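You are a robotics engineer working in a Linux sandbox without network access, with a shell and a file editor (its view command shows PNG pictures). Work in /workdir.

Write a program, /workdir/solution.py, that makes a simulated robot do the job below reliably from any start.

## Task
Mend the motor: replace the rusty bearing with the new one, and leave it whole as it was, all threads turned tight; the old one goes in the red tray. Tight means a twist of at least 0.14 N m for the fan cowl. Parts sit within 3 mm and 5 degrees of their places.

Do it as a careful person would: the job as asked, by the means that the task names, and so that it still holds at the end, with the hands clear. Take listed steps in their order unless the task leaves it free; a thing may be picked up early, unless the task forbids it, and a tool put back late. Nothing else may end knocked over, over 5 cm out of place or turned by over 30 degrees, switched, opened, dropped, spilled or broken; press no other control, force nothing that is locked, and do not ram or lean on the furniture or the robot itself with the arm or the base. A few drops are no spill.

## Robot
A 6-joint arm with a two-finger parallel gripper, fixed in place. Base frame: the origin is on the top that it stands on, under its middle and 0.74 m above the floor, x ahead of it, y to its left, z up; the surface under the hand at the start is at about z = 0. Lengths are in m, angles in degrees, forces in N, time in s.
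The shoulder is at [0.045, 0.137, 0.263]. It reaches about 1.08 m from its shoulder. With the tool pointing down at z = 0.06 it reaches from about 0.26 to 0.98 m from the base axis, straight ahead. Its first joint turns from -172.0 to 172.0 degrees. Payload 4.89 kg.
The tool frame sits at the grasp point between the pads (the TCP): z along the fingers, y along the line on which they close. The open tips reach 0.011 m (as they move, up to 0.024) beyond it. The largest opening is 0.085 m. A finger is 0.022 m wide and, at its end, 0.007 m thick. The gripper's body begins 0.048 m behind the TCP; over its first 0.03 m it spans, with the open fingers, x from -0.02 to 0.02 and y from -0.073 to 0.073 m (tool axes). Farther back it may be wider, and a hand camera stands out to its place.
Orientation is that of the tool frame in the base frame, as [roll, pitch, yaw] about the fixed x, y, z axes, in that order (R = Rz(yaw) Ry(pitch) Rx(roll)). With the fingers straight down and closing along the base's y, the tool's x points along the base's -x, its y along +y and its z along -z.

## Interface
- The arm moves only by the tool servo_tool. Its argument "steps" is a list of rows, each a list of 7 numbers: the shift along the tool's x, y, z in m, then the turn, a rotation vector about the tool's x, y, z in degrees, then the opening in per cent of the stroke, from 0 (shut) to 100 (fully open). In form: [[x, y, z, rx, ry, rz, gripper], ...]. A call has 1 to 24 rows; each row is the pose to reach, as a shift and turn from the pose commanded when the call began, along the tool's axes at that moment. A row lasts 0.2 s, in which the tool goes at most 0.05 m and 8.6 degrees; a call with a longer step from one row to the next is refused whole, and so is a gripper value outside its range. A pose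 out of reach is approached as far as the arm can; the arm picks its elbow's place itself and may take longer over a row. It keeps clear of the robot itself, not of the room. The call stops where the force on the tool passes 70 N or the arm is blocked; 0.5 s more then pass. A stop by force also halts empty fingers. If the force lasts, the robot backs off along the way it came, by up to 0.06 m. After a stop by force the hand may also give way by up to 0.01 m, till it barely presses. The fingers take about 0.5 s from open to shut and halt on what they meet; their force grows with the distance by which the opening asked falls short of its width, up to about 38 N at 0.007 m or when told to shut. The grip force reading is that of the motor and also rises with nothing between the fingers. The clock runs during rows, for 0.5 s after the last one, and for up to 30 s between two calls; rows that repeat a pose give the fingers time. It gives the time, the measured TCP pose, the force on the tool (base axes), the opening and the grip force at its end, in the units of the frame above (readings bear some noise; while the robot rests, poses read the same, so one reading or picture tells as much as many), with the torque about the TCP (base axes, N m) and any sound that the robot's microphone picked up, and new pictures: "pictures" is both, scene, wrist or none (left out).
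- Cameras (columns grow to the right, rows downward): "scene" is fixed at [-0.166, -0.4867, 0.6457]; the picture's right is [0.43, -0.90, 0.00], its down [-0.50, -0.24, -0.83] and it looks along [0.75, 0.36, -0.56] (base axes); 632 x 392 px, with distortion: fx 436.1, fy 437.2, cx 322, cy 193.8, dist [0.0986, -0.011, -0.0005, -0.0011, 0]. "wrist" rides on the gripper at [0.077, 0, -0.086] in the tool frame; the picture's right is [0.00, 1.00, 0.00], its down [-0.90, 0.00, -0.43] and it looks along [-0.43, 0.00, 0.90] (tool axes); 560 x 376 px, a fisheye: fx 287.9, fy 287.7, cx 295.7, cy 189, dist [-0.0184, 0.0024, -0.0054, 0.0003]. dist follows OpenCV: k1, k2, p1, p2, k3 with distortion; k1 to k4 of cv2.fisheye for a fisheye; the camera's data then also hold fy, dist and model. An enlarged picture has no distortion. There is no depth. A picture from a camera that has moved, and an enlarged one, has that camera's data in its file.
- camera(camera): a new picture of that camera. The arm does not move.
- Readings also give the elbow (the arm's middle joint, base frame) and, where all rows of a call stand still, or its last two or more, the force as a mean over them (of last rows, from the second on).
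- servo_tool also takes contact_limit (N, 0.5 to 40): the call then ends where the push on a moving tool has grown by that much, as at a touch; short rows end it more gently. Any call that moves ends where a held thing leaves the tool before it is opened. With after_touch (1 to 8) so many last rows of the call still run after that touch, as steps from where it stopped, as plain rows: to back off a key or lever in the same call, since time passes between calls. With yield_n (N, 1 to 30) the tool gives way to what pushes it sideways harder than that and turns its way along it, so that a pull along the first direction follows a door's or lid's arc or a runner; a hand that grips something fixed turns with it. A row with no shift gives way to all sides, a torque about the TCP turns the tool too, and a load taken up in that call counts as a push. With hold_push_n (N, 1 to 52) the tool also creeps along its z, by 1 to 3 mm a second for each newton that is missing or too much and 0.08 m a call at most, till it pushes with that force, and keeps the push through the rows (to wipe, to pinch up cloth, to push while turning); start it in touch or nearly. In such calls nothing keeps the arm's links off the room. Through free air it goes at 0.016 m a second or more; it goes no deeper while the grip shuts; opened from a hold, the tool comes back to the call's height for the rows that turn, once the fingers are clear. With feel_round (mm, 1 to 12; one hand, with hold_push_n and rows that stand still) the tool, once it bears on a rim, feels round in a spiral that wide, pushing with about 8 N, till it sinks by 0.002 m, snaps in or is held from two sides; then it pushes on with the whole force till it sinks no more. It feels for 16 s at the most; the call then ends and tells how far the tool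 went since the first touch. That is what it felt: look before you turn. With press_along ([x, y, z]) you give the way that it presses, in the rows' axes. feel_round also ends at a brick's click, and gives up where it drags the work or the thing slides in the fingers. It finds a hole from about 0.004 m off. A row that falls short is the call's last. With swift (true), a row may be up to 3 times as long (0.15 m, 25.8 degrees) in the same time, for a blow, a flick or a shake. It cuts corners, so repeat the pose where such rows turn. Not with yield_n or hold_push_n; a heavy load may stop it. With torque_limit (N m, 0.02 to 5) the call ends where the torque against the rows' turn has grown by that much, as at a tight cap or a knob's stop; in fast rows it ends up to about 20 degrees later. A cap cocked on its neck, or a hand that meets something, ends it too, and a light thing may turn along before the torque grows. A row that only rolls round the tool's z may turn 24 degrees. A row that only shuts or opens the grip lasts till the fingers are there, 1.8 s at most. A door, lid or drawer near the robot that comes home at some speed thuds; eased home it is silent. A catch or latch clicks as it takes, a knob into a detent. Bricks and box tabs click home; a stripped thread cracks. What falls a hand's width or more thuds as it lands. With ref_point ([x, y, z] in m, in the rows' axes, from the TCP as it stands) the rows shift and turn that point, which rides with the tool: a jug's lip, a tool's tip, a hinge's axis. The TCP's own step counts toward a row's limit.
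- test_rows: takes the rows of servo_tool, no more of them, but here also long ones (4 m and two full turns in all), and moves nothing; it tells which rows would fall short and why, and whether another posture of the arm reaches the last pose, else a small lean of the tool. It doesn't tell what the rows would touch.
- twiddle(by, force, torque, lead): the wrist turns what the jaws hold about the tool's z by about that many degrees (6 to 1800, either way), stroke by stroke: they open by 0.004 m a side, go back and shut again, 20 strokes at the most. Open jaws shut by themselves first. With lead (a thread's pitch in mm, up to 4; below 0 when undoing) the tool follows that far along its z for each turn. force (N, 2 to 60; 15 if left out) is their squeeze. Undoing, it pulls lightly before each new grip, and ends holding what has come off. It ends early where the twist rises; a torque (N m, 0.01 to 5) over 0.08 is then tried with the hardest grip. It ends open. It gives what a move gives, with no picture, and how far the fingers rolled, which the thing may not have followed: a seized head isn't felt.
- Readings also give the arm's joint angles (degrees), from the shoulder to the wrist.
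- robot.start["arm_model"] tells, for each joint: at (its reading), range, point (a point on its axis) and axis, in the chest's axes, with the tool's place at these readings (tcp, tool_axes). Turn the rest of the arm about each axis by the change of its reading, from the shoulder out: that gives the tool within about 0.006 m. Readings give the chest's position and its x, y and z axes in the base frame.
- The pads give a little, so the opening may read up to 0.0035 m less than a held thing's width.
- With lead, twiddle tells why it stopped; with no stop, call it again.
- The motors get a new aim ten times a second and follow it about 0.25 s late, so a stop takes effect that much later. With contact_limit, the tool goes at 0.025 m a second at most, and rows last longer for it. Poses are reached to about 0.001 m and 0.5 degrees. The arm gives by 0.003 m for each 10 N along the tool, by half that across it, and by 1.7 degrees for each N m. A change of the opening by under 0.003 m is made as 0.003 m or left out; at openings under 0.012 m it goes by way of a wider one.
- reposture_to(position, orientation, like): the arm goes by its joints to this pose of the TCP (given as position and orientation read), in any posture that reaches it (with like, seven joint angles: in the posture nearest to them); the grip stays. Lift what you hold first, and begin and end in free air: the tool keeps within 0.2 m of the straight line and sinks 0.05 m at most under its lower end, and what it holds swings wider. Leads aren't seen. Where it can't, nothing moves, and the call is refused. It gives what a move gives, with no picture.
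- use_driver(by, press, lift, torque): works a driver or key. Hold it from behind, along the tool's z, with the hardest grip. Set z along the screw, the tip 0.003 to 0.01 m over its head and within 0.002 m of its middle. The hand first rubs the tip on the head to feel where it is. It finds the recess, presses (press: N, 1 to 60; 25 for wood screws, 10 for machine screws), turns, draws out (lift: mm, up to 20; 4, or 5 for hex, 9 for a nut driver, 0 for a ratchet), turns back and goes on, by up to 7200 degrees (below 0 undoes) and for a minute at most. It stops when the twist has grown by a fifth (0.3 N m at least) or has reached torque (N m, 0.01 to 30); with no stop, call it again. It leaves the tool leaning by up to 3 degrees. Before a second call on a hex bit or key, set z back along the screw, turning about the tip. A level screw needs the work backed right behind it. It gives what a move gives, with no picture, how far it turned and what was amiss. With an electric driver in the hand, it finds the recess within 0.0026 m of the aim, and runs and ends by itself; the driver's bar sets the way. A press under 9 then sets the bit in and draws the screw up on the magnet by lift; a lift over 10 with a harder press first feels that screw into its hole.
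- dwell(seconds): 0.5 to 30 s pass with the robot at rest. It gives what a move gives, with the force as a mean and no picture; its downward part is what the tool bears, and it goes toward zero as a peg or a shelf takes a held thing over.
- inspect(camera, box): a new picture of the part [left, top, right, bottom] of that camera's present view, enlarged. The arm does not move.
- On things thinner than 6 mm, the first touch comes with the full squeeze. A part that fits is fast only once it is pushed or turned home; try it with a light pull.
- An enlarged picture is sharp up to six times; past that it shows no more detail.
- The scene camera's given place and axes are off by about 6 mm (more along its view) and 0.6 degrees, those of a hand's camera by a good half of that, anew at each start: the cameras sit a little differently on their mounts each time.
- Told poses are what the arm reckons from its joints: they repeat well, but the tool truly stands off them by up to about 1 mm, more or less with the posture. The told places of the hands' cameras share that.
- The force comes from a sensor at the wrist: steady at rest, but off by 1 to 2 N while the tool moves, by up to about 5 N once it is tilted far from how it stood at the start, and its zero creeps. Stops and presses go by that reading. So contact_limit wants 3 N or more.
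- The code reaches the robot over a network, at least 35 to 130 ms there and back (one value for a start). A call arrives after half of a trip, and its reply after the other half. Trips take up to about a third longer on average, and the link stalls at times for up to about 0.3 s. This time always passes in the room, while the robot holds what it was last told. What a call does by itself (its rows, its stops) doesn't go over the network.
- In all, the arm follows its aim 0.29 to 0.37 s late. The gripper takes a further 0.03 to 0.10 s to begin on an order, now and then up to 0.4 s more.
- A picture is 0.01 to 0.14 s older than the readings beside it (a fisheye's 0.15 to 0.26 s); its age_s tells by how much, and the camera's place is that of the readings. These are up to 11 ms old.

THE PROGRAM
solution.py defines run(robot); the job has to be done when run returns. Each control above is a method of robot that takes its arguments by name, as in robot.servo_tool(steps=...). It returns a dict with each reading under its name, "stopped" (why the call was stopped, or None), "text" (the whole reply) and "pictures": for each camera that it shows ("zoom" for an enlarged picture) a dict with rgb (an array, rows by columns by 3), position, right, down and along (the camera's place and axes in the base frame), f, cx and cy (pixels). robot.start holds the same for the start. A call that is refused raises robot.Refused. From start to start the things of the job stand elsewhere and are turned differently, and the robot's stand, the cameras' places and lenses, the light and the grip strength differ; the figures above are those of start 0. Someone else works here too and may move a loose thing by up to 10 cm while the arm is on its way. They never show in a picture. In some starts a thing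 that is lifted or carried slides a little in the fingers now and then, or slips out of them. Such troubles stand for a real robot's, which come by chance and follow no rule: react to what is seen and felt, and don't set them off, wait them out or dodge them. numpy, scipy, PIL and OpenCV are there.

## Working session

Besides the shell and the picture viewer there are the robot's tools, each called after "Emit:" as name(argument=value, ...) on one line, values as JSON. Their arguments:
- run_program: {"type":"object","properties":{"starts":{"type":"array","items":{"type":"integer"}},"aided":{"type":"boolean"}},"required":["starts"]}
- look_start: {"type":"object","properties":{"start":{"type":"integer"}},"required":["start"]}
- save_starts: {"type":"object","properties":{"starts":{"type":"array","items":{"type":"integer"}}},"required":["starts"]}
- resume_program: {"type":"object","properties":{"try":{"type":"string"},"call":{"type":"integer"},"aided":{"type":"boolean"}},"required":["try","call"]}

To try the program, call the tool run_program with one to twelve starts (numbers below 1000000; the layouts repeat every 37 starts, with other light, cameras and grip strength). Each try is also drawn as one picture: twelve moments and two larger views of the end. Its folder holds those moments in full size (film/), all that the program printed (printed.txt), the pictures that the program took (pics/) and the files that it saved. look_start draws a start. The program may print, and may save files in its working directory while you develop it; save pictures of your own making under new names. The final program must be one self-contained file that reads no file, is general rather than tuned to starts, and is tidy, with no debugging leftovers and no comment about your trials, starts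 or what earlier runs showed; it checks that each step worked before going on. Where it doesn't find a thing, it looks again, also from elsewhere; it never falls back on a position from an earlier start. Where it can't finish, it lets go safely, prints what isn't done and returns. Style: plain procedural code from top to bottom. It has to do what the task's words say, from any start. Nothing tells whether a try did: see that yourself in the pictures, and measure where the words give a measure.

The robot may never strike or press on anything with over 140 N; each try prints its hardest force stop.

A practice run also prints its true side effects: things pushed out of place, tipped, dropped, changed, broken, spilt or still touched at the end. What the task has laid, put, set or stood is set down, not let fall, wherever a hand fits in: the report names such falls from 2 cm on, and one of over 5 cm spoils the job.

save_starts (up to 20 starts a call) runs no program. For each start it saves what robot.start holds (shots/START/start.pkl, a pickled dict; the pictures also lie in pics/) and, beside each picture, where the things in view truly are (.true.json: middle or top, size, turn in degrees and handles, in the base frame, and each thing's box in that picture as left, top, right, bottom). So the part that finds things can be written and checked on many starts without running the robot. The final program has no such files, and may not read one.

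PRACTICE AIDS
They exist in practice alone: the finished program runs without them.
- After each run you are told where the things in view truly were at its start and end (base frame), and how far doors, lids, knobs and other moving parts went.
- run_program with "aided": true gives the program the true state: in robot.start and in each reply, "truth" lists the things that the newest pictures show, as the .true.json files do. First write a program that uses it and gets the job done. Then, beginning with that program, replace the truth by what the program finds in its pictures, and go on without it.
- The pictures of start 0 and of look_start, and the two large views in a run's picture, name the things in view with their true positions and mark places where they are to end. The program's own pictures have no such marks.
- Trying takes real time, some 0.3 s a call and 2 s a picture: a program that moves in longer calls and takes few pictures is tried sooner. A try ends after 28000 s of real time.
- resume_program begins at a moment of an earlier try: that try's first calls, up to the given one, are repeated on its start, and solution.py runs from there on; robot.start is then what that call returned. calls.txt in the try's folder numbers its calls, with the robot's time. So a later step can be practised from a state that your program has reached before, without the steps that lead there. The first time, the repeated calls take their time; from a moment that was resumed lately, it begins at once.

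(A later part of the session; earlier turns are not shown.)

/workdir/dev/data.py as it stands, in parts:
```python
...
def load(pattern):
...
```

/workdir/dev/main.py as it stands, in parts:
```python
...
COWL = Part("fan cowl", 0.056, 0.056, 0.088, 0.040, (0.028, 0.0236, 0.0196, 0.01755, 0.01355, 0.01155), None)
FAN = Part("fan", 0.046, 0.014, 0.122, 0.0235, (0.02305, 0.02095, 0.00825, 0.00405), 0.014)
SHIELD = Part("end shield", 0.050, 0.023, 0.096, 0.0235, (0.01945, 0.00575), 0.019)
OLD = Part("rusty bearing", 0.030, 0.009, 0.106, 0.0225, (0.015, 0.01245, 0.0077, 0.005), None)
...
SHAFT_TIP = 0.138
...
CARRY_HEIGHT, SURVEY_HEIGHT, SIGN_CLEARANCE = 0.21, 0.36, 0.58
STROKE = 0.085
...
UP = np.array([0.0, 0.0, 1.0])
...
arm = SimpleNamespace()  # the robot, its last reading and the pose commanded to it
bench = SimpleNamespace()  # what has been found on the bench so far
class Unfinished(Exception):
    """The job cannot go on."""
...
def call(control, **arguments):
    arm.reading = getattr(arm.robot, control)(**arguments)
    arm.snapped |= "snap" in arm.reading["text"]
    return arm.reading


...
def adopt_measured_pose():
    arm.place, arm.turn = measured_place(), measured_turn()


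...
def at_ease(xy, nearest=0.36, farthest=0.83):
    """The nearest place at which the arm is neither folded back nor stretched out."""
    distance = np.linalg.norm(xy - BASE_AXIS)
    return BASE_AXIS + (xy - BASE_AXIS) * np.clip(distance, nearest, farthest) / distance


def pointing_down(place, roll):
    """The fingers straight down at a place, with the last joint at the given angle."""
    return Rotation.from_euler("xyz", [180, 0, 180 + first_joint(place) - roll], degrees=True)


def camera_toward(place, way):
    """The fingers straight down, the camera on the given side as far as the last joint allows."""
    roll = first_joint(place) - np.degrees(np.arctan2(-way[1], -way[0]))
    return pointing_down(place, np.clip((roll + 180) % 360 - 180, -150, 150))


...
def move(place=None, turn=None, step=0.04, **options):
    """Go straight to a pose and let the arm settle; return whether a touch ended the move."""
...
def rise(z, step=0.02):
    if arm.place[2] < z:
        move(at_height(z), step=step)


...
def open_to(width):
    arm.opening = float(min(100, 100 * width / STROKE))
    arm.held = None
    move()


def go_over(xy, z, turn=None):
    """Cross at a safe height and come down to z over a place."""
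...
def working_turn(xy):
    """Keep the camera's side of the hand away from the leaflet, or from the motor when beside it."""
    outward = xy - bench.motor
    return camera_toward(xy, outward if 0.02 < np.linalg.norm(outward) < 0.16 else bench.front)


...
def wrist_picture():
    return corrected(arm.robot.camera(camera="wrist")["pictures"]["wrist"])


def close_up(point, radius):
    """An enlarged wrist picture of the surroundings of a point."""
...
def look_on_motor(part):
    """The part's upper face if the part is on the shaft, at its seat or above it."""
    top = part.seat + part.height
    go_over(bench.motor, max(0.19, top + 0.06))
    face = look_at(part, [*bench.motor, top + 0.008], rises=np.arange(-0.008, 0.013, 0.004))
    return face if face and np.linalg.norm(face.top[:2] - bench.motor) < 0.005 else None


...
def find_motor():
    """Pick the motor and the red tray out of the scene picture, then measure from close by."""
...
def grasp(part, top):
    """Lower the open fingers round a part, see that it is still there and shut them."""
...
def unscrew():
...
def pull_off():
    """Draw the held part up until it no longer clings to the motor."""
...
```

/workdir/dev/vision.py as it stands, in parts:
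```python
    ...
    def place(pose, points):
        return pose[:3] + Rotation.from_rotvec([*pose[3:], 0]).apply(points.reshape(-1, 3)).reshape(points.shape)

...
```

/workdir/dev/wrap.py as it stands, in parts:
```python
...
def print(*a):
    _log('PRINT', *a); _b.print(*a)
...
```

```bash
cd /workdir; cat dev/pk.py; python dev/pk.py /tmp/a.png 4 380 runs/016_start45/{101,119,122,127,138,143}.pkl runs/016_start45/{075,098}.pkl; grep -A45 "^142 " runs/016_start37/log.txt | cut -c1-200 | tail -32;  sed -n '/^16[0-9] /,/^195 /p' runs/016_start37/log.txt | cut -c1-200; python - <<'E'
import pickle
s=pickle.load(open('/workdir/shots/37/start.pkl','rb'))
import pprint; pprint.pprint(s['arm_model'])
E
```

```text
import sys, pickle, glob, numpy as np
from PIL import Image, ImageDraw
out, cols, size, *files = sys.argv[1:]
cols=int(cols); size=int(size)
ims=[]
for f in files:
    im=Image.fromarray(pickle.load(open(f,'rb'))['rgb']); k=size/max(im.size); ims.append(im.resize((int(im.size[0]*k),int(im.size[1]*k)),Image.LANCZOS))
W=max(i.size[0] for i in ims); H=max(i.size[1] for i in ims)
o=Image.new('RGB',(W*cols,H*((len(ims)+cols-1)//cols)))
for k,(m,f) in enumerate(zip(ims,files)):
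    o.paste(m,((k%cols)*W,(k//cols)*H)); ImageDraw.Draw(o).text(((k%cols)*W+3,(k//cols)*H+3),'/'.join(f.split('/')[-2:]).replace('.pkl',''),fill=(255,255,0))
o.save(out)
154 take>go_over t=362.7 p=[0.6476, -0.1963, 0.0693] o=[180.0, 0.0, -0.8] F=[0.3, -0.4, -0.2] Mz=-0.01 w=0.0847 j6=149.9 
155 take>look_at>close_up inspect
      face new bearing [ 0.6479 -0.1964  0.0089] share 0.84 tilt 1.0 OK
156 take>grasp>open_to t=364.4 p=[0.6477, -0.1963, 0.0693] o=[180.0, 0.0, -0.8] F=[0.5, -0.4, -0.1] Mz=-0.02 w=0.0547 j6=149.9 
157 take>grasp>go_over t=365.7 p=[0.6477, -0.1963, 0.0693] o=[180.0, 0.0, -0.8] F=[0.5, -0.6, 0.2] Mz=-0.01 w=0.0547 j6=149.9 
158 take>grasp>go_over t=367.0 p=[0.6476, -0.1963, 0.0672] o=[180.0, 0.0, -0.8] F=[0.2, -0.7, 0.3] Mz=-0.02 w=0.0547 j6=149.9 
159 take>grasp>lower t=370.3 p=[0.6475, -0.1962, 0.0245] o=[180.0, 0.0, -0.8] F=[0.3, -0.8, 0.5] Mz=-0.03 w=0.0547 j6=149.9 
160 grasp>look_at>close_up inspect
      face new bearing [ 0.6481 -0.1962  0.009 ] share 0.9 tilt 0.3 OK
161 take>grasp>open_to t=372.2 p=[0.6475, -0.1962, 0.0246] o=[180.0, 0.0, -0.8] F=[0.1, -0.9, 0.6] Mz=-0.03 w=0.03 j6=149.9 
162 take>rise t=375.3 p=[0.6476, -0.1962, 0.2103] o=[180.0, 0.0, -0.8] F=[0.5, -0.5, -0.4] Mz=-0.05 w=0.03 j6=149.9 
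      true new bearing [0.648, -0.196, 0.19] tilt 180
163 refit>put_on_shaft>go_over t=380.4 p=[0.5876, -0.177, 0.2097] o=[179.8, 0.1, 170.4] F=[0.5, -0.7, -0.4] Mz=-0.03 w=0.03 j6=-23.0 
      true new bearing [0.588, -0.177, 0.19] tilt 180
164 refit>put_on_shaft>go_over t=384.3 p=[0.5502, -0.1655, 0.2099] o=[180.0, 0.3, -80.8] F=[0.6, -0.9, -0.6] Mz=-0.03 w=0.0296 j6=-133.0 
      true new bearing [0.551, -0.165, 0.189] tilt 180
165 refit>put_on_shaft>go_over t=386.5 p=[0.5501, -0.165, 0.1825] o=[180.0, 0.3, -80.8] F=[0.5, -0.5, -0.3] Mz=-0.03 w=0.0296 j6=-132.9 
      true new bearing [0.55, -0.165, 0.162] tilt 180
166 look_in_hand>look_at>close_up inspect
      face new bearing [ 0.5502 -0.1656  0.1664] share 0.97 tilt 0.7 OK
167 refit>put_on_shaft t=388.0 p=[0.5501, -0.165, 0.1825] o=[180.0, 0.3, -80.8] F=[-0.3, -0.4, -0.2] Mz=-0.02 w=0.0296 j6=-132.9 
168 refit>put_on_shaft>lower t=391.7 p=[0.5495, -0.1651, 0.1455] o=[180.0, 0.3, -80.8] F=[0.2, -1.0, 0.6] Mz=-0.01 w=0.0296 j6=-132.9 stopped in row 15: the force on the tool changed by as much as was
      true new bearing [0.55, -0.165, 0.125] tilt 180
169 refit>put_on_shaft t=398.7 p=[0.5487, -0.1653, 0.1431] o=[-178.3, -0.1, -80.8] F=[0.6, -0.2, 1.4] Mz=-0.04 w=0.0296 j6=-133.5 the tool went since the first touch: [-0.001, 0.0, -0.0025] | stopped 
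      true new bearing [0.55, -0.165, 0.122] tilt 178
170 refit>press_home>open_to t=400.2 p=[0.5487, -0.1653, 0.1431] o=[-178.3, -0.1, -80.8] F=[0.2, -0.7, 0.2] Mz=-0.04 w=0.0448 j6=-133.5 
171 press_home>go_over>rise t=401.7 p=[0.5489, -0.1652, 0.1741] o=[-178.3, -0.1, -80.8] F=[0.6, -0.5, -0.2] Mz=-0.03 w=0.0448 j6=-133.5 
172 refit>press_home>go_over t=403.0 p=[0.5494, -0.1653, 0.1741] o=[179.8, 0.0, -80.8] F=[0.4, -0.6, -0.1] Mz=-0.03 w=0.0448 j6=-132.9 
173 refit>press_home>open_to t=404.5 p=[0.5494, -0.1653, 0.1741] o=[179.9, 0.0, -80.8] F=[0.4, -0.6, 0.2] Mz=-0.04 w=0.0137 j6=-132.9 
174 refit>press_home>lower t=407.1 p=[0.5495, -0.1653, 0.1509] o=[179.8, 0.0, -80.8] F=[0.4, -0.3, 0.1] Mz=-0.03 w=0.0137 j6=-132.8 stopped in row 10: the force on the tool changed by as much as was a
      true new bearing [0.55, -0.165, 0.122] tilt 180
175 refit>press_home t=408.6 p=[0.5497, -0.1654, 0.1509] o=[179.9, 0.0, -80.8] F=[-0.7, 0.1, 5.7] Mz=-0.03 w=0.0137 j6=-132.8 
160 grasp>look_at>close_up inspect
      face new bearing [ 0.6481 -0.1962  0.009 ] share 0.9 tilt 0.3 OK
161 take>grasp>open_to t=372.2 p=[0.6475, -0.1962, 0.0246] o=[180.0, 0.0, -0.8] F=[0.1, -0.9, 0.6] Mz=-0.03 w=0.03 j6=149.9 
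162 take>rise t=375.3 p=[0.6476, -0.1962, 0.2103] o=[180.0, 0.0, -0.8] F=[0.5, -0.5, -0.4] Mz=-0.05 w=0.03 j6=149.9 
      true new bearing [0.648, -0.196, 0.19] tilt 180
163 refit>put_on_shaft>go_over t=380.4 p=[0.5876, -0.177, 0.2097] o=[179.8, 0.1, 170.4] F=[0.5, -0.7, -0.4] Mz=-0.03 w=0.03 j6=-23.0 
      true new bearing [0.588, -0.177, 0.19] tilt 180
164 refit>put_on_shaft>go_over t=384.3 p=[0.5502, -0.1655, 0.2099] o=[180.0, 0.3, -80.8] F=[0.6, -0.9, -0.6] Mz=-0.03 w=0.0296 j6=-133.0 
      true new bearing [0.551, -0.165, 0.189] tilt 180
165 refit>put_on_shaft>go_over t=386.5 p=[0.5501, -0.165, 0.1825] o=[180.0, 0.3, -80.8] F=[0.5, -0.5, -0.3] Mz=-0.03 w=0.0296 j6=-132.9 
      true new bearing [0.55, -0.165, 0.162] tilt 180
166 look_in_hand>look_at>close_up inspect
      face new bearing [ 0.5502 -0.1656  0.1664] share 0.97 tilt 0.7 OK
167 refit>put_on_shaft t=388.0 p=[0.5501, -0.165, 0.1825] o=[180.0, 0.3, -80.8] F=[-0.3, -0.4, -0.2] Mz=-0.02 w=0.0296 j6=-132.9 
168 refit>put_on_shaft>lower t=391.7 p=[0.5495, -0.1651, 0.1455] o=[180.0, 0.3, -80.8] F=[0.2, -1.0, 0.6] Mz=-0.01 w=0.0296 j6=-132.9 stopped in row 15: the force on the tool changed by as much as was
      true new bearing [0.55, -0.165, 0.125] tilt 180
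169 refit>put_on_shaft t=398.7 p=[0.5487, -0.1653, 0.1431] o=[-178.3, -0.1, -80.8] F=[0.6, -0.2, 1.4] Mz=-0.04 w=0.0296 j6=-133.5 the tool went since the first touch: [-0.001, 0.0, -0.0025] | stopped 
      true new bearing [0.55, -0.165, 0.122] tilt 178
170 refit>press_home>open_to t=400.2 p=[0.5487, -0.1653, 0.1431] o=[-178.3, -0.1, -80.8] F=[0.2, -0.7, 0.2] Mz=-0.04 w=0.0448 j6=-133.5 
171 press_home>go_over>rise t=401.7 p=[0.5489, -0.1652, 0.1741] o=[-178.3, -0.1, -80.8] F=[0.6, -0.5, -0.2] Mz=-0.03 w=0.0448 j6=-133.5 
172 refit>press_home>go_over t=403.0 p=[0.5494, -0.1653, 0.1741] o=[179.8, 0.0, -80.8] F=[0.4, -0.6, -0.1] Mz=-0.03 w=0.0448 j6=-132.9 
173 refit>press_home>open_to t=404.5 p=[0.5494, -0.1653, 0.1741] o=[179.9, 0.0, -80.8] F=[0.4, -0.6, 0.2] Mz=-0.04 w=0.0137 j6=-132.9 
174 refit>press_home>lower t=407.1 p=[0.5495, -0.1653, 0.1509] o=[179.8, 0.0, -80.8] F=[0.4, -0.3, 0.1] Mz=-0.03 w=0.0137 j6=-132.8 stopped in row 10: the force on the tool changed by as much as was a
      true new bearing [0.55, -0.165, 0.122] tilt 180
175 refit>press_home t=408.6 p=[0.5497, -0.1654, 0.1509] o=[179.9, 0.0, -80.8] F=[-0.7, 0.1, 5.7] Mz=-0.03 w=0.0137 j6=-132.8 
176 refit>press_home t=410.1 p=[0.5497, -0.1654, 0.1508] o=[179.8, 0.0, -80.8] F=[-2.1, 1.2, 11.1] Mz=-0.03 w=0.0137 j6=-132.8 
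177 refit>press_home t=411.6 p=[0.5498, -0.1654, 0.1508] o=[179.8, 0.0, -80.8] F=[-3.4, 1.9, 15.9] Mz=-0.04 w=0.0141 j6=-132.8 
178 refit>press_home t=413.1 p=[0.5502, -0.1655, 0.1499] o=[179.8, 0.0, -80.8] F=[-3.4, 2.4, 17.5] Mz=-0.02 w=0.0141 j6=-132.8 
179 refit>press_home t=414.6 p=[0.5502, -0.1652, 0.1488] o=[179.8, 0.0, -80.8] F=[-4.1, 2.4, 20.5] Mz=-0.02 w=0.0141 j6=-132.8 
180 refit>press_home t=416.1 p=[0.5503, -0.1654, 0.1482] o=[179.8, 0.0, -80.8] F=[-5.0, 2.9, 22.9] Mz=-0.04 w=0.0144 j6=-132.8 
      true new bearing [0.55, -0.165, 0.12] tilt 180
181 refit>press_home t=417.6 p=[0.5505, -0.1655, 0.1454] o=[179.8, 0.0, -80.8] F=[-5.2, 2.6, 22.5] Mz=-0.03 w=0.0144 j6=-132.8 
      true new bearing [0.55, -0.165, 0.117] tilt 180
182 refit>press_home t=419.1 p=[0.5501, -0.1654, 0.1442] o=[179.8, 0.0, -80.8] F=[-5.5, 3.0, 22.2] Mz=-0.02 w=0.0144 j6=-132.8 
183 refit>press_home t=420.6 p=[0.5502, -0.1654, 0.1417] o=[179.8, 0.0, -80.8] F=[-5.3, 3.1, 22.2] Mz=-0.01 w=0.0144 j6=-132.8 
      true new bearing [0.55, -0.165, 0.113] tilt 180
184 refit>press_home t=422.1 p=[0.5505, -0.1655, 0.1401] o=[179.8, 0.0, -80.8] F=[-5.3, 3.0, 22.6] Mz=-0.02 w=0.0144 j6=-132.8 
185 refit>press_home t=423.6 p=[0.5503, -0.1655, 0.1387] o=[179.8, 0.0, -80.8] F=[-5.2, 3.0, 24.0] Mz=-0.02 w=0.0144 j6=-132.8 
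186 refit>press_home t=425.1 p=[0.5505, -0.1655, 0.1387] o=[179.8, 0.0, -80.8] F=[-7.0, 4.5, 31.5] Mz=-0.04 w=0.0148 j6=-132.8 
      true new bearing [0.55, -0.165, 0.11] tilt 180
187 refit>press_home t=426.6 p=[0.5504, -0.1655, 0.1387] o=[179.8, 0.0, -80.8] F=[-5.9, 6.3, 33.8] Mz=-0.03 w=0.0144 j6=-132.8 
188 refit>press_home t=428.1 p=[0.5504, -0.1655, 0.1387] o=[179.8, 0.0, -80.8] F=[-6.5, 7.4, 38.9] Mz=-0.04 w=0.0144 j6=-132.8 
189 refit>press_home t=429.6 p=[0.5505, -0.1655, 0.1387] o=[179.8, 0.0, -80.8] F=[-7.3, 8.1, 43.9] Mz=-0.05 w=0.0148 j6=-132.8 
190 refit>press_home>rise t=431.8 p=[0.5503, -0.1655, 0.1416] o=[179.9, 0.0, -80.8] F=[0.2, -0.7, -0.1] Mz=-0.04 w=0.0137 j6=-132.8 
191 refit>press_home>rise t=433.4 p=[0.55, -0.1652, 0.1901] o=[179.9, 0.0, -80.8] F=[-0.1, -0.8, -0.2] Mz=-0.04 w=0.0137 j6=-132.8 
192 refit>open_to t=435.2 p=[0.55, -0.1651, 0.19] o=[179.9, 0.0, -80.8] F=[0.2, -0.9, -0.2] Mz=-0.04 w=0.0851 j6=-132.8 
193 refit>look_on_motor>go_over t=436.5 p=[0.55, -0.1651, 0.19] o=[179.9, 0.0, -80.8] F=[0.2, -0.7, -0.1] Mz=-0.05 w=0.0851 j6=-132.8 
194 look_on_motor>look_at>close_up inspect
      face new bearing [ 0.5498 -0.1659  0.1151] share 0.78 tilt 0.6 OK
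195 take>open_to t=438.0 p=[0.55, -0.1652, 0.19] o=[179.9, 0.0, -80.8] F=[0.3, -0.9, -0.5] Mz=-0.04 w=0.0851 j6=-132.8 
{'at': [-77.73, 1.43, 0.0, 102.34, 103.73, 90.08, -77.68],
 'axis': [[0.0, 0.0, 1.0],
          [0.9772, 0.2125, 0.0],
          [0.0, 0.0, 0.0],
          [0.9772, 0.2125, 0.0],
          [-0.9772, -0.2125, 0.0],
          [-0.2125, 0.9772, 0.0006],
          [-0.0015, 0.0003, -1.0]],
 'point': [[0.06, 0.0, 0.0],
           [0.1948, 0.0293, 0.0],
           [0.1948, 0.0293, 0.0],
           [0.0691, -0.0089, 0.4249],
           [0.15, -0.3809, 0.3316],
           [0.2741, -0.3539, 0.3316],
           [0.2952, -0.4516, 0.2316]],
 'range': [[-170.0, 170.0],
           [-95.0, 112.0],
           [0.0, 0.0],
           [2.0, 164.0],
           [-66.0, 273.0],
           [-170.0, 170.0],
           [-175.0, 175.0]],
 'slides': [False, False, False, False, False, False, False],
 'tcp': [0.295, -0.4516, 0.0895],
 'tool_axes': [[-1.0, 0.0009, 0.0015],
               [0.0009, 1.0, 0.0003],
               [-0.0015, 0.0003, -1.0]]}
```

View /tmp/a.png

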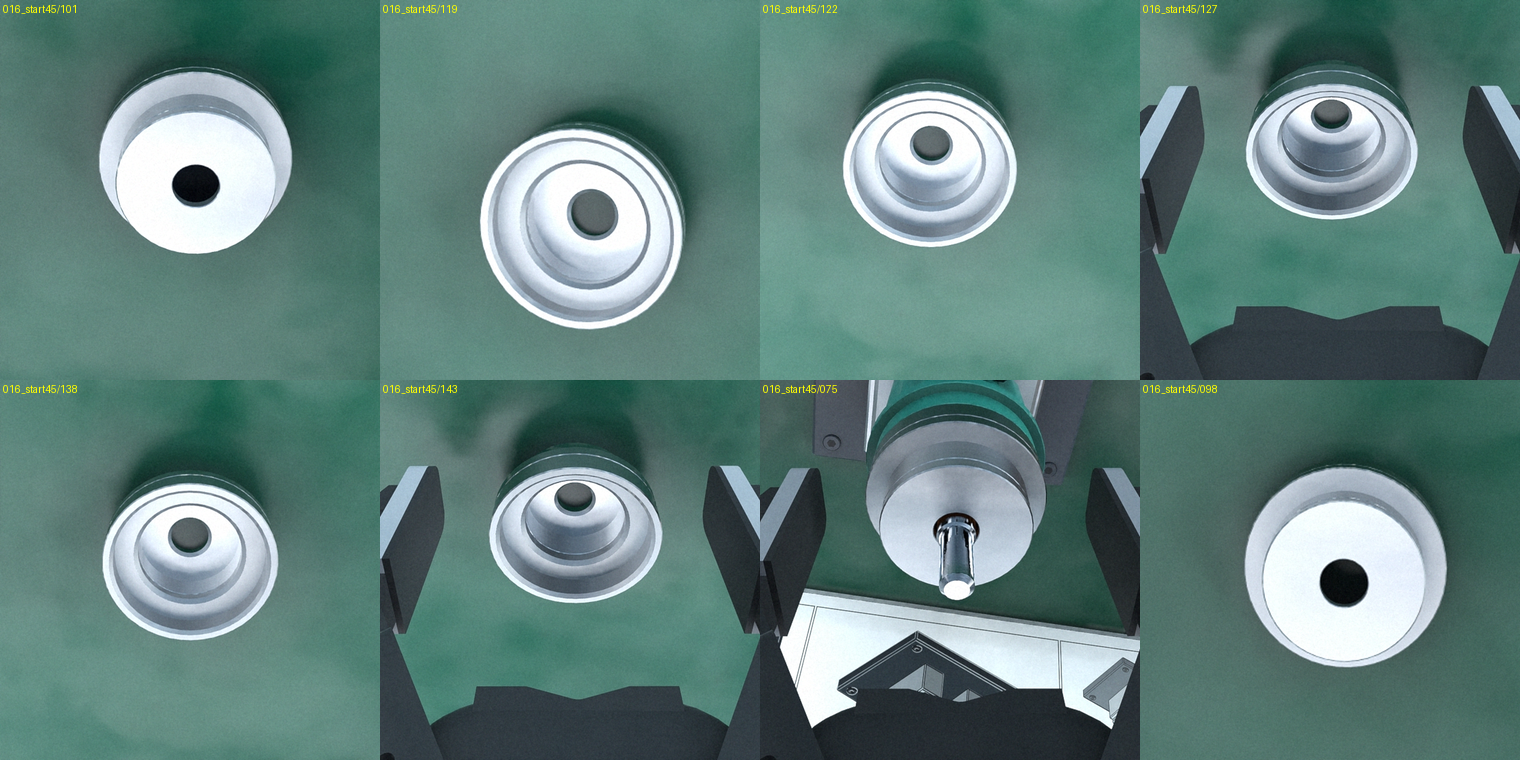

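```bash
cd /workdir; python - <<'E'
import pickle,glob,re,numpy as np
p=pickle.load(open('runs/016_start45/122.pkl','rb'))
for t in p['truth']: print(t)
print({k:(v if k not in('rgb','truth') else None) for k,v in p.items()})
# in-hand slides
for f in sorted(glob.glob('runs/01[56]_*/log.txt')):
    L=open(f).read().split('\n'); last={}
    for i,l in enumerate(L):
        m=re.match(r'(\d+) (\S+) t=\S+ p=\[(.*?)\].* w=(\S+)',l)
        if not m: continue
        w=float(m[4]); P=np.array(eval(m[3]))
        for k in range(1,3):
            t=re.match(r'\s+true (.*?) \[(.*?)\] tilt (\d+)',L[i+k]) if i+k<len(L) else None
            if not t: break
            C=np.array(eval(t[2])); d=C-P
            if np.linalg.norm(d)<0.045 and abs(w-{'fan cowl':.056,'motor fan':.046,'rear end shield':.05}.get(t[1],.03))<0.003:
                if t[1] in last and i-last[t[1]][1]<8 and (np.linalg.norm(d-last[t[1]][0])>0.0028 or 3<int(t[3])<170): print(f.split('/')[1],m[1],m[2],t[1],(d-last[t[1]][0]).round(4),'tilt',t[3])
                last[t[1]]=(d,i)
E
```

```text
{'name': 'new bearing', 'centre': [0.616, -0.207, 0.009], 'size': [0.03, 0.03, 0.009], 'yaw': -9.0, 'tilt': 0, 'foot_top_z': [0.004, 0.013]}
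{'name': 'rear end shield', 'centre': [0.631, -0.402, 0.012], 'size': [0.05, 0.05, 0.023], 'yaw': 173.0, 'tilt': 180, 'foot_top_z': [0.0, 0.023]}
{'name': 'motor fan', 'centre': [0.438, -0.443, 0.007], 'size': [0.046, 0.046, 0.014], 'yaw': -10.0, 'tilt': 0, 'foot_top_z': [0.0, 0.014]}
{'name': 'fan cowl', 'centre': [0.342, -0.395, 0.028], 'size': [0.056, 0.056, 0.056], 'yaw': -18.0, 'tilt': 0, 'foot_top_z': [0.0, 0.056]}
{'name': 'rusty bearing', 'centre': [0.45, -0.215, 0.111], 'size': [0.03, 0.03, 0.009], 'yaw': 0.0, 'tilt': 0, 'foot_top_z': [0.106, 0.115]}
{'name': 'red tray', 'top': [0.21, -0.24, 0.004], 'size': [0.116, 0.096], 'yaw': 0.0}
{'name': 'white spares tray', 'centre': [0.616, -0.207, 0.007], 'size': [0.12, 0.11, 0.014], 'yaw': -9.0, 'tilt': 0, 'foot_top_z': [0.0, 0.014]}
{'position': array([ 0.6363, -0.488 ,  0.192 ]), 'right': array([-0.9906, -0.1368, -0.0031]), 'down': array([-0.1248,  0.8941,  0.4301]), 'along': array([-0.056 ,  0.4265, -0.9027]), 'f': 1029.4, 'cx': 278.6, 'cy': 232.4, 'age_s': 0.173, 'rgb': None, 'tcp': array([ 0.6259, -0.4131,  0.1082]), 'ori': [-179.8, 0.0, -82.1], 'err': array([ 0.00406643, -0.00108997, -0.01042795]), 'truth': None}
015_start17 109 find_tray>viewpoints>go_over rusty bearing [ 0.0008  0.0004 -0.0029] tilt 0
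015_start3 35 park>set_down>go_over fan cowl [ 0.0007 -0.0006 -0.0038] tilt 0
015_start5 254 refit>put_on_shaft>go_over fan cowl [-0.0001  0.     -0.0066] tilt 0
016_start37 118 scrap>set_down>go_over rusty bearing [ 0.0001 -0.0003 -0.0031] tilt 0
016_start39 39 park>free_spot>go_over fan cowl [ 0.0003 -0.0004 -0.0044] tilt 0
016_start39 61 take>rise motor fan [0.0002 0.     0.0061] tilt 0
016_start39 66 park>set_down>go_over motor fan [-0.0004 -0.0002  0.0056] tilt 0
016_start39 91 park>set_down>go_over rear end shield [-0.0003 -0.0005 -0.0032] tilt 0
016_start39 120 scrap>set_down>go_over rusty bearing [-0.0025  0.0014  0.0003] tilt 10
016_start39 121 scrap>set_down>go_over rusty bearing [-0.0001  0.0003  0.0001] tilt 10
016_start39 122 scrap>set_down>lower rusty bearing [0.     0.0003 0.0004] tilt 10
016_start40 34 park>set_down>go_over fan cowl [-0.0004 -0.0007 -0.0029] tilt 1
016_start40 108 take>rise rusty bearing [ 0.0001  0.001  -0.0031] tilt 0
016_start40 258 refit>put_on_shaft>go_over fan cowl [-0.0003  0.0005 -0.0067] tilt 0
016_start44 35 park>free_spot>go_over fan cowl [-0.0001 -0.0003 -0.0063] tilt 1
016_start47 29 take>rise fan cowl [ 0.0003  0.0002 -0.005 ] tilt 0
016_start47 184 refit>put_on_shaft>go_over rear end shield [ 0.0001 -0.0006 -0.0033] tilt 0
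016_start48 33 park>free_spot>go_over fan cowl [-0.0006 -0.0002 -0.0036] tilt 0
```

```bash
cd /workdir; cp dev/main.py dev/main_v1.py; cat > dev/exp1.py <<'E'


def run(robot):
    vars(arm).update(robot=robot, reading=robot.start, opening=100.0, held=None, snapped=False, camera_error=np.zeros(3))
    vars(bench).update(on_motor={COWL, FAN, SHIELD, OLD}, seen={})
    adopt_measured_pose()
    rng = np.random.default_rng(int(robot.start["pictures"]["scene"]["rgb"].sum()))
    names = {COWL: "fan cowl", FAN: "motor fan", SHIELD: "rear end shield", OLD: "rusty bearing"}
    find_motor()
    def survey():
        xy = at_ease(bench.motor, 0.42, 0.78)
        seen = {}
        for roll in (-120, 0, 120):
            go_over(xy, SURVEY_HEIGHT, pointing_down(xy, roll))
            wrist_picture()
            seen.update({t['name']: t for t in arm.reading.get('truth') or []})
        return seen
    survey()
    along = np.array([-bench.front[1], bench.front[0]])
    for part in (COWL, FAN, SHIELD, OLD):
        try:
            take_low(part)
            v = rng.choice([0.01, 0.02, 0.04]); a = rng.uniform(-1, 1)
            way = np.r_[np.cos(a) * bench.front + np.sin(a) * along, 0]
            d = rng.choice([0.015, 0.03, 0.06, 0.12, 0.16])
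            tilt = rng.choice([0, 0, 0, 25]) if d > 0.1 else 0
            if tilt:
                move(arm.place + 0.08 * way, Rotation.from_rotvec(tilt * np.cross(UP, way), degrees=True) * arm.turn); d -= 0.08
            n = int(round(d / v)); 
            local = arm.turn.inv().apply(way)
            # the hand follows about 0.35 s late, the gripper about 0.15 s
            rows = [[*(local * v * (k + 1)).tolist(), 0, 0, 0, 0 if k < n + 1 else 100 * (part.width + 0.012) / STROKE] for k in range(n + 3)]
            call("servo_tool", steps=rows); arm.held = None; arm.opening = rows[-1][-1]; adopt_measured_pose()
            call("dwell", seconds=3)
            open_to(STROKE); move(turn=working_turn(arm.place[:2]))
            t = survey().get(names[part])
            rel = t and np.array(t['centre'][:2]) - bench.motor
            print("DROP", part.name, 'v', v * 5, 'd', round(d, 3), 'tilt0', tilt, '->', t and (round(rel @ along, 3), round(rel @ bench.front, 3), t['centre'][2], t['tilt']))
            if t and t['tilt'] > 3:
                c = np.array(t['centre'])
                for k in range(-2, 3):
                    w = np.cos(k * 0.8) * bench.front + np.sin(k * 0.8) * along
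                    xy = at_ease(c[:2] + (0.12 if c[2] < 0.08 else 0) * w)
                    if (xy - bench.motor) @ bench.front < -0.05: continue
                    go_over(xy, 0.23, camera_toward(xy, w)); close_up(c, 0.06)
            if t and t['centre'][2] > 0.08: break
        except (Retry, Unfinished) as e:
            print("trouble", part.name, e); break


def take_low(part):
    open_to(STROKE)
    face = look_on_motor(part)
    if not face: raise Unfinished('not seen')
    grasp(part, np.array([*bench.motor, face.top[2]]))
    unscrew() if part is COWL else pull_off()
    rise(SHAFT_TIP + part.reach + 0.015, step=0.005)
E
cat dev/main.py dev/exp1.py dev/wrap.py > solution.py; python -m py_compile solution.py
```

```text
(no output)
```

Emit:
run_program(starts=[74,75,76,77,78,79,80,82,83,85,86,87], aided=true)

```text
start 74: the program ran to its end; ended at 379 s after 137 calls; force stops 0; side effects: rm old was dropped, not set down; picture: runs/017_start74/film.png
truly, at the start (base frame, m): new bearing middle [0.768, -0.273, 0.009], turned -32.0 degrees; motor fan middle [0.55, -0.165, 0.129], turned 0.0 degrees; fan cowl middle [0.55, -0.165, 0.116], turned 0.0 degrees; red tray top [0.31, -0.19, 0.004], turned 0.0 degrees; red tray middle [0.31, -0.19, 0.015], turned 0.0 degrees
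truly, at the end (base frame, m): new bearing middle [0.776, -0.277, 0.009], turned -31.0 degrees; rear end shield middle [0.472, -0.384, 0.012], turned -5.0 degrees; motor fan middle [0.413, -0.319, 0.007], turned -120.0 degrees; fan cowl middle [0.488, -0.28, 0.028], turned 20.0 degrees; rusty bearing middle [0.68, -0.237, 0.005], turned -139.0 degrees; red tray top [0.31, -0.19, 0.004], turned 0.0 degrees; leaflet middle [0.619, 0.054, 0.133], turned -2.0 degrees; red tray middle [0.31, -0.19, 0.015], turned 0.0 degrees; white spares tray middle [0.788, -0.285, 0.007], turned -36.0 degrees
DROP fan cowl v 0.05 d 0.12 tilt0 0 -> (np.float64(-0.072), np.float64(0.111), 0.028, 0)
DROP fan v 0.05 d 0.16 tilt0 0 -> (np.float64(-0.149), np.float64(0.142), 0.007, 180)
DROP end shield v 0.2 d 0.16 tilt0 0 -> (np.float64(-0.096), np.float64(0.212), 0.012, 0)
DROP rusty bearing v 0.1 d 0.015 tilt0 0 -> (np.float64(0.124), np.float64(0.083), 0.005, 0)

start 75: the program ran to its end; ended at 334 s after 126 calls; force stops 0; side effects: rm old was dropped, not set down; picture: runs/017_start75/film.png
truly, at the start (base frame, m): new bearing middle [0.737, -0.341, 0.009], turned -7.0 degrees; motor fan middle [0.55, -0.215, 0.129], turned 0.0 degrees; fan cowl middle [0.55, -0.215, 0.116], turned 0.0 degrees; red tray top [0.31, -0.24, 0.004], turned 0.0 degrees; leaflet middle [0.54, -0.027, 0.133], turned -5.0 degrees; white spares tray middle [0.737, -0.341, 0.007], turned -7.0 degrees; red tray middle [0.31, -0.24, 0.015], turned 0.0 degrees
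truly, at the end (base frame, m): new bearing middle [0.737, -0.341, 0.009], turned -7.0 degrees; rear end shield middle [0.522, -0.5, 0.012], turned -3.0 degrees; motor fan middle [0.475, -0.292, 0.007], turned -23.0 degrees; fan cowl middle [0.411, -0.328, 0.028], turned 20.0 degrees; rusty bearing middle [0.619, -0.389, 0.005], turned -6.0 degrees; red tray top [0.31, -0.24, 0.004], turned 0.0 degrees; leaflet middle [0.54, -0.027, 0.133], turned -5.0 degrees; white spares tray middle [0.737, -0.341, 0.007], turned -7.0 degrees; red tray middle [0.31, -0.24, 0.015], turned 0.0 degrees
DROP fan cowl v 0.1 d 0.12 tilt0 0 -> (np.float64(-0.142), np.float64(0.098), 0.028, 0)
DROP fan v 0.05 d 0.015 tilt0 0 -> (np.float64(-0.081), np.float64(0.071), 0.007, 0)
DROP end shield v 0.05 d 0.06 tilt0 0 -> (np.float64(-0.052), np.float64(0.282), 0.012, 0)
DROP rusty bearing v 0.2 d 0.12 tilt0 0 -> (np.float64(0.054), np.float64(0.179), 0.005, 0)

start 76: the program ran to its end; ended at 344 s after 129 calls; force stops 0; side effects: rm old was dropped, not set down; picture: runs/017_start76/film.png
truly, at the start (base frame, m): new bearing middle [0.613, -0.275, 0.009], turned 21.0 degrees; motor fan middle [0.55, -0.115, 0.129], turned 0.0 degrees; fan cowl middle [0.55, -0.115, 0.116], turned 0.0 degrees; red tray top [0.31, -0.14, 0.004], turned 0.0 degrees; white spares tray middle [0.613, -0.275, 0.007], turned 21.0 degrees
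truly, at the end (base frame, m): 
DROP fan cowl v 0.2 d 0.03 tilt0 0 -> None
DROP fan v 0.05 d 0.015 tilt0 0 -> None
DROP end shield v 0.2 d 0.03 tilt0 0 -> None
DROP rusty bearing v 0.05 d 0.08 tilt0 25 -> None

start 77: the program ran to its end; ended at 430 s after 171 calls; force stops 0; side effects: rm old was dropped, not set down; picture: runs/017_start77/film.png
truly, at the start (base frame, m): new bearing middle [0.564, -0.345, 0.009], turned -28.0 degrees; motor fan middle [0.45, -0.215, 0.129], turned 0.0 degrees; fan cowl middle [0.45, -0.215, 0.116], turned 0.0 degrees; red tray top [0.21, -0.24, 0.004], turned 0.0 degrees; leaflet middle [0.409, 0.007, 0.133], turned 4.0 degrees
truly, at the end (base frame, m): new bearing middle [0.566, -0.348, 0.009], turned -28.0 degrees; rear end shield middle [0.679, -0.242, 0.012], turned 58.0 degrees; motor fan middle [0.434, -0.281, 0.014], turned -112.0 degrees; fan cowl middle [0.399, -0.431, 0.028], turned 47.0 degrees; rusty bearing middle [0.595, -0.313, 0.019], turned -6.0 degrees; red tray top [0.21, -0.242, 0.004], turned -1.0 degrees; leaflet middle [0.465, -0.043, 0.133], turned 13.0 degrees; white spares tray middle [0.566, -0.348, 0.007], turned -27.0 degrees; red tray middle [0.21, -0.242, 0.015], turned -1.0 degrees
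DROP fan cowl v 0.2 d 0.16 tilt0 0 -> (np.float64(-0.072), np.float64(0.21), 0.028, 90)
DROP fan v 0.2 d 0.015 tilt0 0 -> (np.float64(-0.023), np.float64(0.064), 0.014, 18)
DROP end shield v 0.2 d 0.03 tilt0 0 -> (np.float64(0.225), np.float64(0.049), 0.012, 180)
DROP rusty bearing v 0.05 d 0.16 tilt0 0 -> (np.float64(0.135), np.float64(0.111), 0.019, 0)

start 78: the program ran to its end; ended at 338 s after 129 calls; force stops 0; side effects: rm old was dropped, not set down; picture: runs/017_start78/film.png
truly, at the start (base frame, m): new bearing middle [0.329, -0.385, 0.008], turned 111.0 degrees; motor fan middle [0.266, -0.601, 0.129], turned 90.0 degrees; fan cowl middle [0.266, -0.601, 0.116], turned 90.0 degrees; red tray top [0.291, -0.841, 0.004], turned 90.0 degrees; leaflet middle [-0.044, -0.599, 0.133], turned 87.0 degrees; white spares tray middle [0.329, -0.385, 0.007], turned 111.0 degrees
truly, at the end (base frame, m): 
DROP fan cowl v 0.05 d 0.06 tilt0 0 -> None
DROP fan v 0.1 d 0.04 tilt0 25 -> None
DROP end shield v 0.05 d 0.015 tilt0 0 -> None
DROP rusty bearing v 0.1 d 0.06 tilt0 0 -> None

start 79: the program ran to its end; ended at 306 s after 93 calls; force stops 0; side effects: none; picture: runs/017_start79/film.png
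truly, at the start (base frame, m): new bearing middle [0.725, -0.275, 0.009], turned 36.0 degrees; motor fan middle [0.5, -0.215, 0.129], turned 0.0 degrees; fan cowl middle [0.5, -0.215, 0.116], turned 0.0 degrees; red tray top [0.26, -0.24, 0.004], turned 0.0 degrees
truly, at the end (base frame, m): new bearing middle [0.725, -0.275, 0.009], turned 36.0 degrees; rear end shield middle [0.502, -0.212, 0.128], turned -1.0 degrees; motor fan middle [0.515, -0.305, 0.007], turned 30.0 degrees; fan cowl middle [0.572, -0.315, 0.028], turned 13.0 degrees; rusty bearing middle [0.5, -0.215, 0.111], turned 0.0 degrees; red tray top [0.26, -0.24, 0.004], turned 0.0 degrees; leaflet middle [0.454, 0.04, 0.133], turned -4.0 degrees; white spares tray middle [0.725, -0.275, 0.007], turned 36.0 degrees; red tray middle [0.26, -0.24, 0.015], turned 0.0 degrees
DROP fan cowl v 0.1 d 0.08 tilt0 25 -> (np.float64(0.061), np.float64(0.107), 0.028, 0)
DROP fan v 0.2 d 0.015 tilt0 0 -> (np.float64(0.005), np.float64(0.091), 0.007, 0)
trouble end shield it slipped out of the fingers

start 80: the program ran to its end; ended at 343 s after 126 calls; force stops 0; side effects: rm old was dropped, not set down; picture: runs/017_start80/film.png
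truly, at the start (base frame, m): new bearing middle [0.407, -0.625, 0.009], turned -58.0 degrees; motor fan middle [0.343, -0.435, 0.129], turned -45.0 degrees; fan cowl middle [0.343, -0.435, 0.116], turned -45.0 degrees; red tray top [0.156, -0.283, 0.004], turned -45.0 degrees; leaflet middle [0.537, -0.25, 0.133], turned -46.0 degrees
truly, at the end (base frame, m): 
DROP fan cowl v 0.1 d 0.16 tilt0 0 -> (np.float64(-0.006), np.float64(0.2), 0.028, 0)
DROP fan v 0.1 d 0.16 tilt0 0 -> None
DROP end shield v 0.1 d 0.12 tilt0 0 -> None
DROP rusty bearing v 0.05 d 0.015 tilt0 0 -> None

start 82: the program ran to its end; ended at 394 s after 156 calls; force stops 0; side effects: rm old was dropped, not set down; picture: runs/017_start82/film.png
truly, at the start (base frame, m): new bearing middle [0.616, -0.207, 0.009], turned -9.0 degrees; motor fan middle [0.45, -0.215, 0.129], turned 0.0 degrees; fan cowl middle [0.45, -0.215, 0.116], turned 0.0 degrees; red tray top [0.21, -0.24, 0.004], turned 0.0 degrees; leaflet middle [0.465, 0.039, 0.133], turned -3.0 degrees; white spares tray middle [0.616, -0.207, 0.007], turned -9.0 degrees; red tray middle [0.21, -0.24, 0.015], turned 0.0 degrees
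truly, at the end (base frame, m): new bearing middle [0.616, -0.207, 0.009], turned -9.0 degrees; rear end shield middle [0.569, -0.36, 0.012], turned -64.0 degrees; motor fan middle [0.463, -0.295, 0.007], turned -17.0 degrees; fan cowl middle [0.635, -0.292, 0.028], turned -102.0 degrees; rusty bearing middle [0.381, -0.288, 0.005], turned 0.0 degrees; red tray top [0.21, -0.24, 0.004], turned 0.0 degrees; leaflet middle [0.465, 0.039, 0.133], turned -3.0 degrees; white spares tray middle [0.616, -0.207, 0.007], turned -9.0 degrees; red tray middle [0.21, -0.24, 0.015], turned 0.0 degrees
DROP fan cowl v 0.1 d 0.08 tilt0 25 -> (np.float64(0.102), np.float64(0.084), 0.028, 90)
DROP fan v 0.1 d 0.06 tilt0 0 -> (np.float64(0.003), np.float64(0.081), 0.007, 0)
DROP end shield v 0.2 d 0.015 tilt0 0 -> (np.float64(0.1), np.float64(0.158), 0.012, 180)
DROP rusty bearing v 0.2 d 0.08 tilt0 25 -> (np.float64(-0.078), np.float64(0.064), 0.005, 0)

start 83: the program ran to its end; ended at 402 s after 168 calls; force stops 0; side effects: rm old was dropped, not set down; picture: runs/017_start83/film.png
truly, at the start (base frame, m): new bearing middle [0.77, -0.136, 0.009], turned -22.0 degrees; motor fan middle [0.6, -0.165, 0.129], turned 0.0 degrees; fan cowl middle [0.6, -0.165, 0.116], turned 0.0 degrees; red tray top [0.36, -0.19, 0.004], turned 0.0 degrees; red tray middle [0.36, -0.19, 0.015], turned 0.0 degrees; leaflet middle [0.534, 0.099, 0.133], turned -4.0 degrees
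truly, at the end (base frame, m): new bearing middle [0.77, -0.136, 0.009], turned -22.0 degrees; rear end shield middle [0.676, -0.375, 0.012], turned 45.0 degrees; motor fan middle [0.682, -0.282, 0.007], turned -58.0 degrees; fan cowl middle [0.439, -0.37, 0.028], turned -164.0 degrees; rusty bearing middle [0.694, -0.224, 0.005], turned 1.0 degrees; red tray top [0.36, -0.19, 0.004], turned 0.0 degrees; leaflet middle [0.534, 0.099, 0.133], turned -4.0 degrees; white spares tray middle [0.77, -0.136, 0.007], turned -22.0 degrees; red tray middle [0.36, -0.19, 0.015], turned 0.0 degrees
DROP fan cowl v 0.1 d 0.12 tilt0 0 -> (np.float64(-0.188), np.float64(0.18), 0.028, 180)
DROP fan v 0.2 d 0.06 tilt0 0 -> (np.float64(0.065), np.float64(0.126), 0.007, 180)
DROP end shield v 0.1 d 0.03 tilt0 0 -> (np.float64(0.046), np.float64(0.218), 0.012, 180)
DROP rusty bearing v 0.1 d 0.04 tilt0 25 -> (np.float64(0.085), np.float64(0.07), 0.005, 0)

start 85: the program ran to its end; ended at 165 s after 46 calls; force stops 0; side effects: rm cowl on the floor; picture: runs/017_start85/film.png
truly, at the start (base frame, m): new bearing middle [0.396, -0.328, 0.009], turned -166.0 degrees; motor fan middle [0.55, -0.285, 0.129], turned -180.0 degrees; fan cowl middle [0.55, -0.285, 0.116], turned -180.0 degrees; red tray top [0.79, -0.26, 0.004], turned -180.0 degrees; white spares tray middle [0.396, -0.328, 0.007], turned -166.0 degrees; leaflet middle [0.577, -0.519, 0.133], turned 179.0 degrees
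truly, at the end (base frame, m): new bearing middle [0.396, -0.328, 0.009], turned -166.0 degrees; rear end shield middle [0.55, -0.285, 0.108], turned -180.0 degrees; motor fan middle [0.55, -0.285, 0.129], turned -180.0 degrees; fan cowl middle [0.261, 1.996, -0.712], turned -60.0 degrees; red tray top [0.79, -0.26, 0.004], turned -180.0 degrees
DROP fan cowl v 0.2 d 0.03 tilt0 0 -> (np.float64(-0.005), np.float64(2.3), -0.712, 90)
trouble fan cowl the arm cannot go where it has to

start 86: the program ran to its end; ended at 383 s after 144 calls; force stops 0; side effects: rm old was dropped, not set down; picture: runs/017_start86/film.png
truly, at the start (base frame, m): new bearing middle [0.718, -0.225, 0.009], turned -12.0 degrees; motor fan middle [0.55, -0.115, 0.129], turned 0.0 degrees; fan cowl middle [0.55, -0.115, 0.116], turned 0.0 degrees; red tray top [0.31, -0.14, 0.004], turned 0.0 degrees
truly, at the end (base frame, m): 
DROP fan cowl v 0.05 d 0.16 tilt0 0 -> (np.float64(-0.099), np.float64(0.138), 0.028, 0)
DROP fan v 0.05 d 0.16 tilt0 0 -> (np.float64(0.117), np.float64(0.135), 0.017, 16)
DROP end shield v 0.1 d 0.12 tilt0 0 -> (np.float64(0.115), np.float64(0.083), 0.026, 0)
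DROP rusty bearing v 0.1 d 0.16 tilt0 0 -> None

start 87: the program ran to its end; ended at 343 s after 128 calls; force stops 0; side effects: rm old was dropped, not set down; picture: runs/017_start87/film.png
truly, at the start (base frame, m): new bearing middle [0.692, -0.305, 0.009], turned 17.0 degrees; motor fan middle [0.5, -0.215, 0.129], turned 0.0 degrees; fan cowl middle [0.5, -0.215, 0.116], turned 0.0 degrees; red tray top [0.26, -0.24, 0.004], turned 0.0 degrees; white spares tray middle [0.692, -0.305, 0.007], turned 17.0 degrees; red tray middle [0.26, -0.24, 0.015], turned 0.0 degrees
truly, at the end (base frame, m): 
DROP fan cowl v 0.05 d 0.12 tilt0 0 -> (np.float64(0.006), np.float64(0.132), 0.028, 0)
DROP fan v 0.1 d 0.015 tilt0 0 -> None
DROP end shield v 0.05 d 0.015 tilt0 0 -> None
DROP rusty bearing v 0.2 d 0.03 tilt0 0 -> None
```

```bash
cd /workdir; for s in 74 77 82 83 86; do echo == $s; grep -E "DROP|close_up inspect" runs/017_start$s/log.txt | grep -v look_at | awk '{printf "%s ", ($1=="PRINT")? "\n"$3$4 : $1} END{print ""}'; done; tail -12 runs/017_start79/log.txt | cut -c1-220; grep -c true runs/017_start76/log.txt;  grep true runs/017_start76/log.txt | tail -12
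```

```text
== 74

fancowl 
fanv 73 75 77 80 82 
endshield 
rustybearing 
== 77

fancowl 49 51 53 56 58 
fanv 89 91 93 96 99 
endshield 131 134 137 139 142 
rustybearing 
== 82

fancowl 49 51 53 56 58 
fanv 
endshield 116 118 121 124 126 
rustybearing 
== 83

fancowl 50 52 54 57 59 
fanv 90 93 96 98 101 
endshield 131 133 135 138 140 
rustybearing 
== 86

fancowl 
fanv 75 78 80 83 86 
endshield 
rustybearing 
87 grasp>look_at>close_up inspect
      face end shield [ 0.5006 -0.2159  0.1192] share 0.85 tilt 0.9 OK
88 take_low>grasp>open_to t=297.0 p=[0.5, -0.2152, 0.1187] o=[180.0, -0.1, -83.7] F=[-0.8, 0.1, 3.6] Mz=0.02 w=0.0496 j6=-138.2 
89 take_low>pull_off t=298.6 p=[0.5, -0.2152, 0.1187] o=[180.0, -0.1, -83.7] F=[0.3, -0.7, -5.2] Mz=0.02 w=0.0496 j6=-138.2 
90 take_low>pull_off t=300.2 p=[0.5, -0.2152, 0.1187] o=[180.0, -0.1, -83.7] F=[0.8, -1.1, -15.1] Mz=0.02 w=0.0496 j6=-138.2 
91 take_low>pull_off t=301.8 p=[0.5, -0.2152, 0.1187] o=[180.0, -0.1, -83.7] F=[2.5, -2.3, -23.3] Mz=0.04 w=0.0496 j6=-138.2 
92 take_low>pull_off t=303.4 p=[0.5006, -0.2148, 0.1293] o=[180.0, -0.1, -83.7] F=[0.5, -0.4, -0.7] Mz=0.0 w=0.0496 j6=-138.1 heard: pop
      true rear end shield [0.501, -0.214, 0.118] tilt 1
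93 take_low>rise t=306.4 p=[0.5003, -0.2148, 0.1765] o=[180.0, -0.1, -83.8] F=[0.2, -0.1, -0.6] Mz=0.01 w=0.0211 j6=-138.1 stopped in row 12: the held thing left the tool; the commanded pose is now the measured one
      true rear end shield [0.502, -0.212, 0.128] tilt 34
PRINT trouble end shield it slipped out of the fingers
motor [ 0.50009671 -0.21518763] err [-0.00087731  0.00000319  0.00682308]
9
      true new bearing [0.613, -0.275, 0.009] tilt 0
      true motor fan [0.55, -0.115, 0.129] tilt 0
      true fan cowl [0.55, -0.115, 0.116] tilt 0
      true white spares tray [0.613, -0.275, 0.007] tilt 0
      true leaflet [0.499, 0.119, 0.133] tilt 0
      true red tray [0.31, -0.14, 0.015] tilt 0
      true rear end shield [0.55, -0.115, 0.108] tilt 0
      true fan cowl [0.55, -0.115, 0.124] tilt 0
      true fan cowl [0.551, -0.115, 0.179] tilt 0
```

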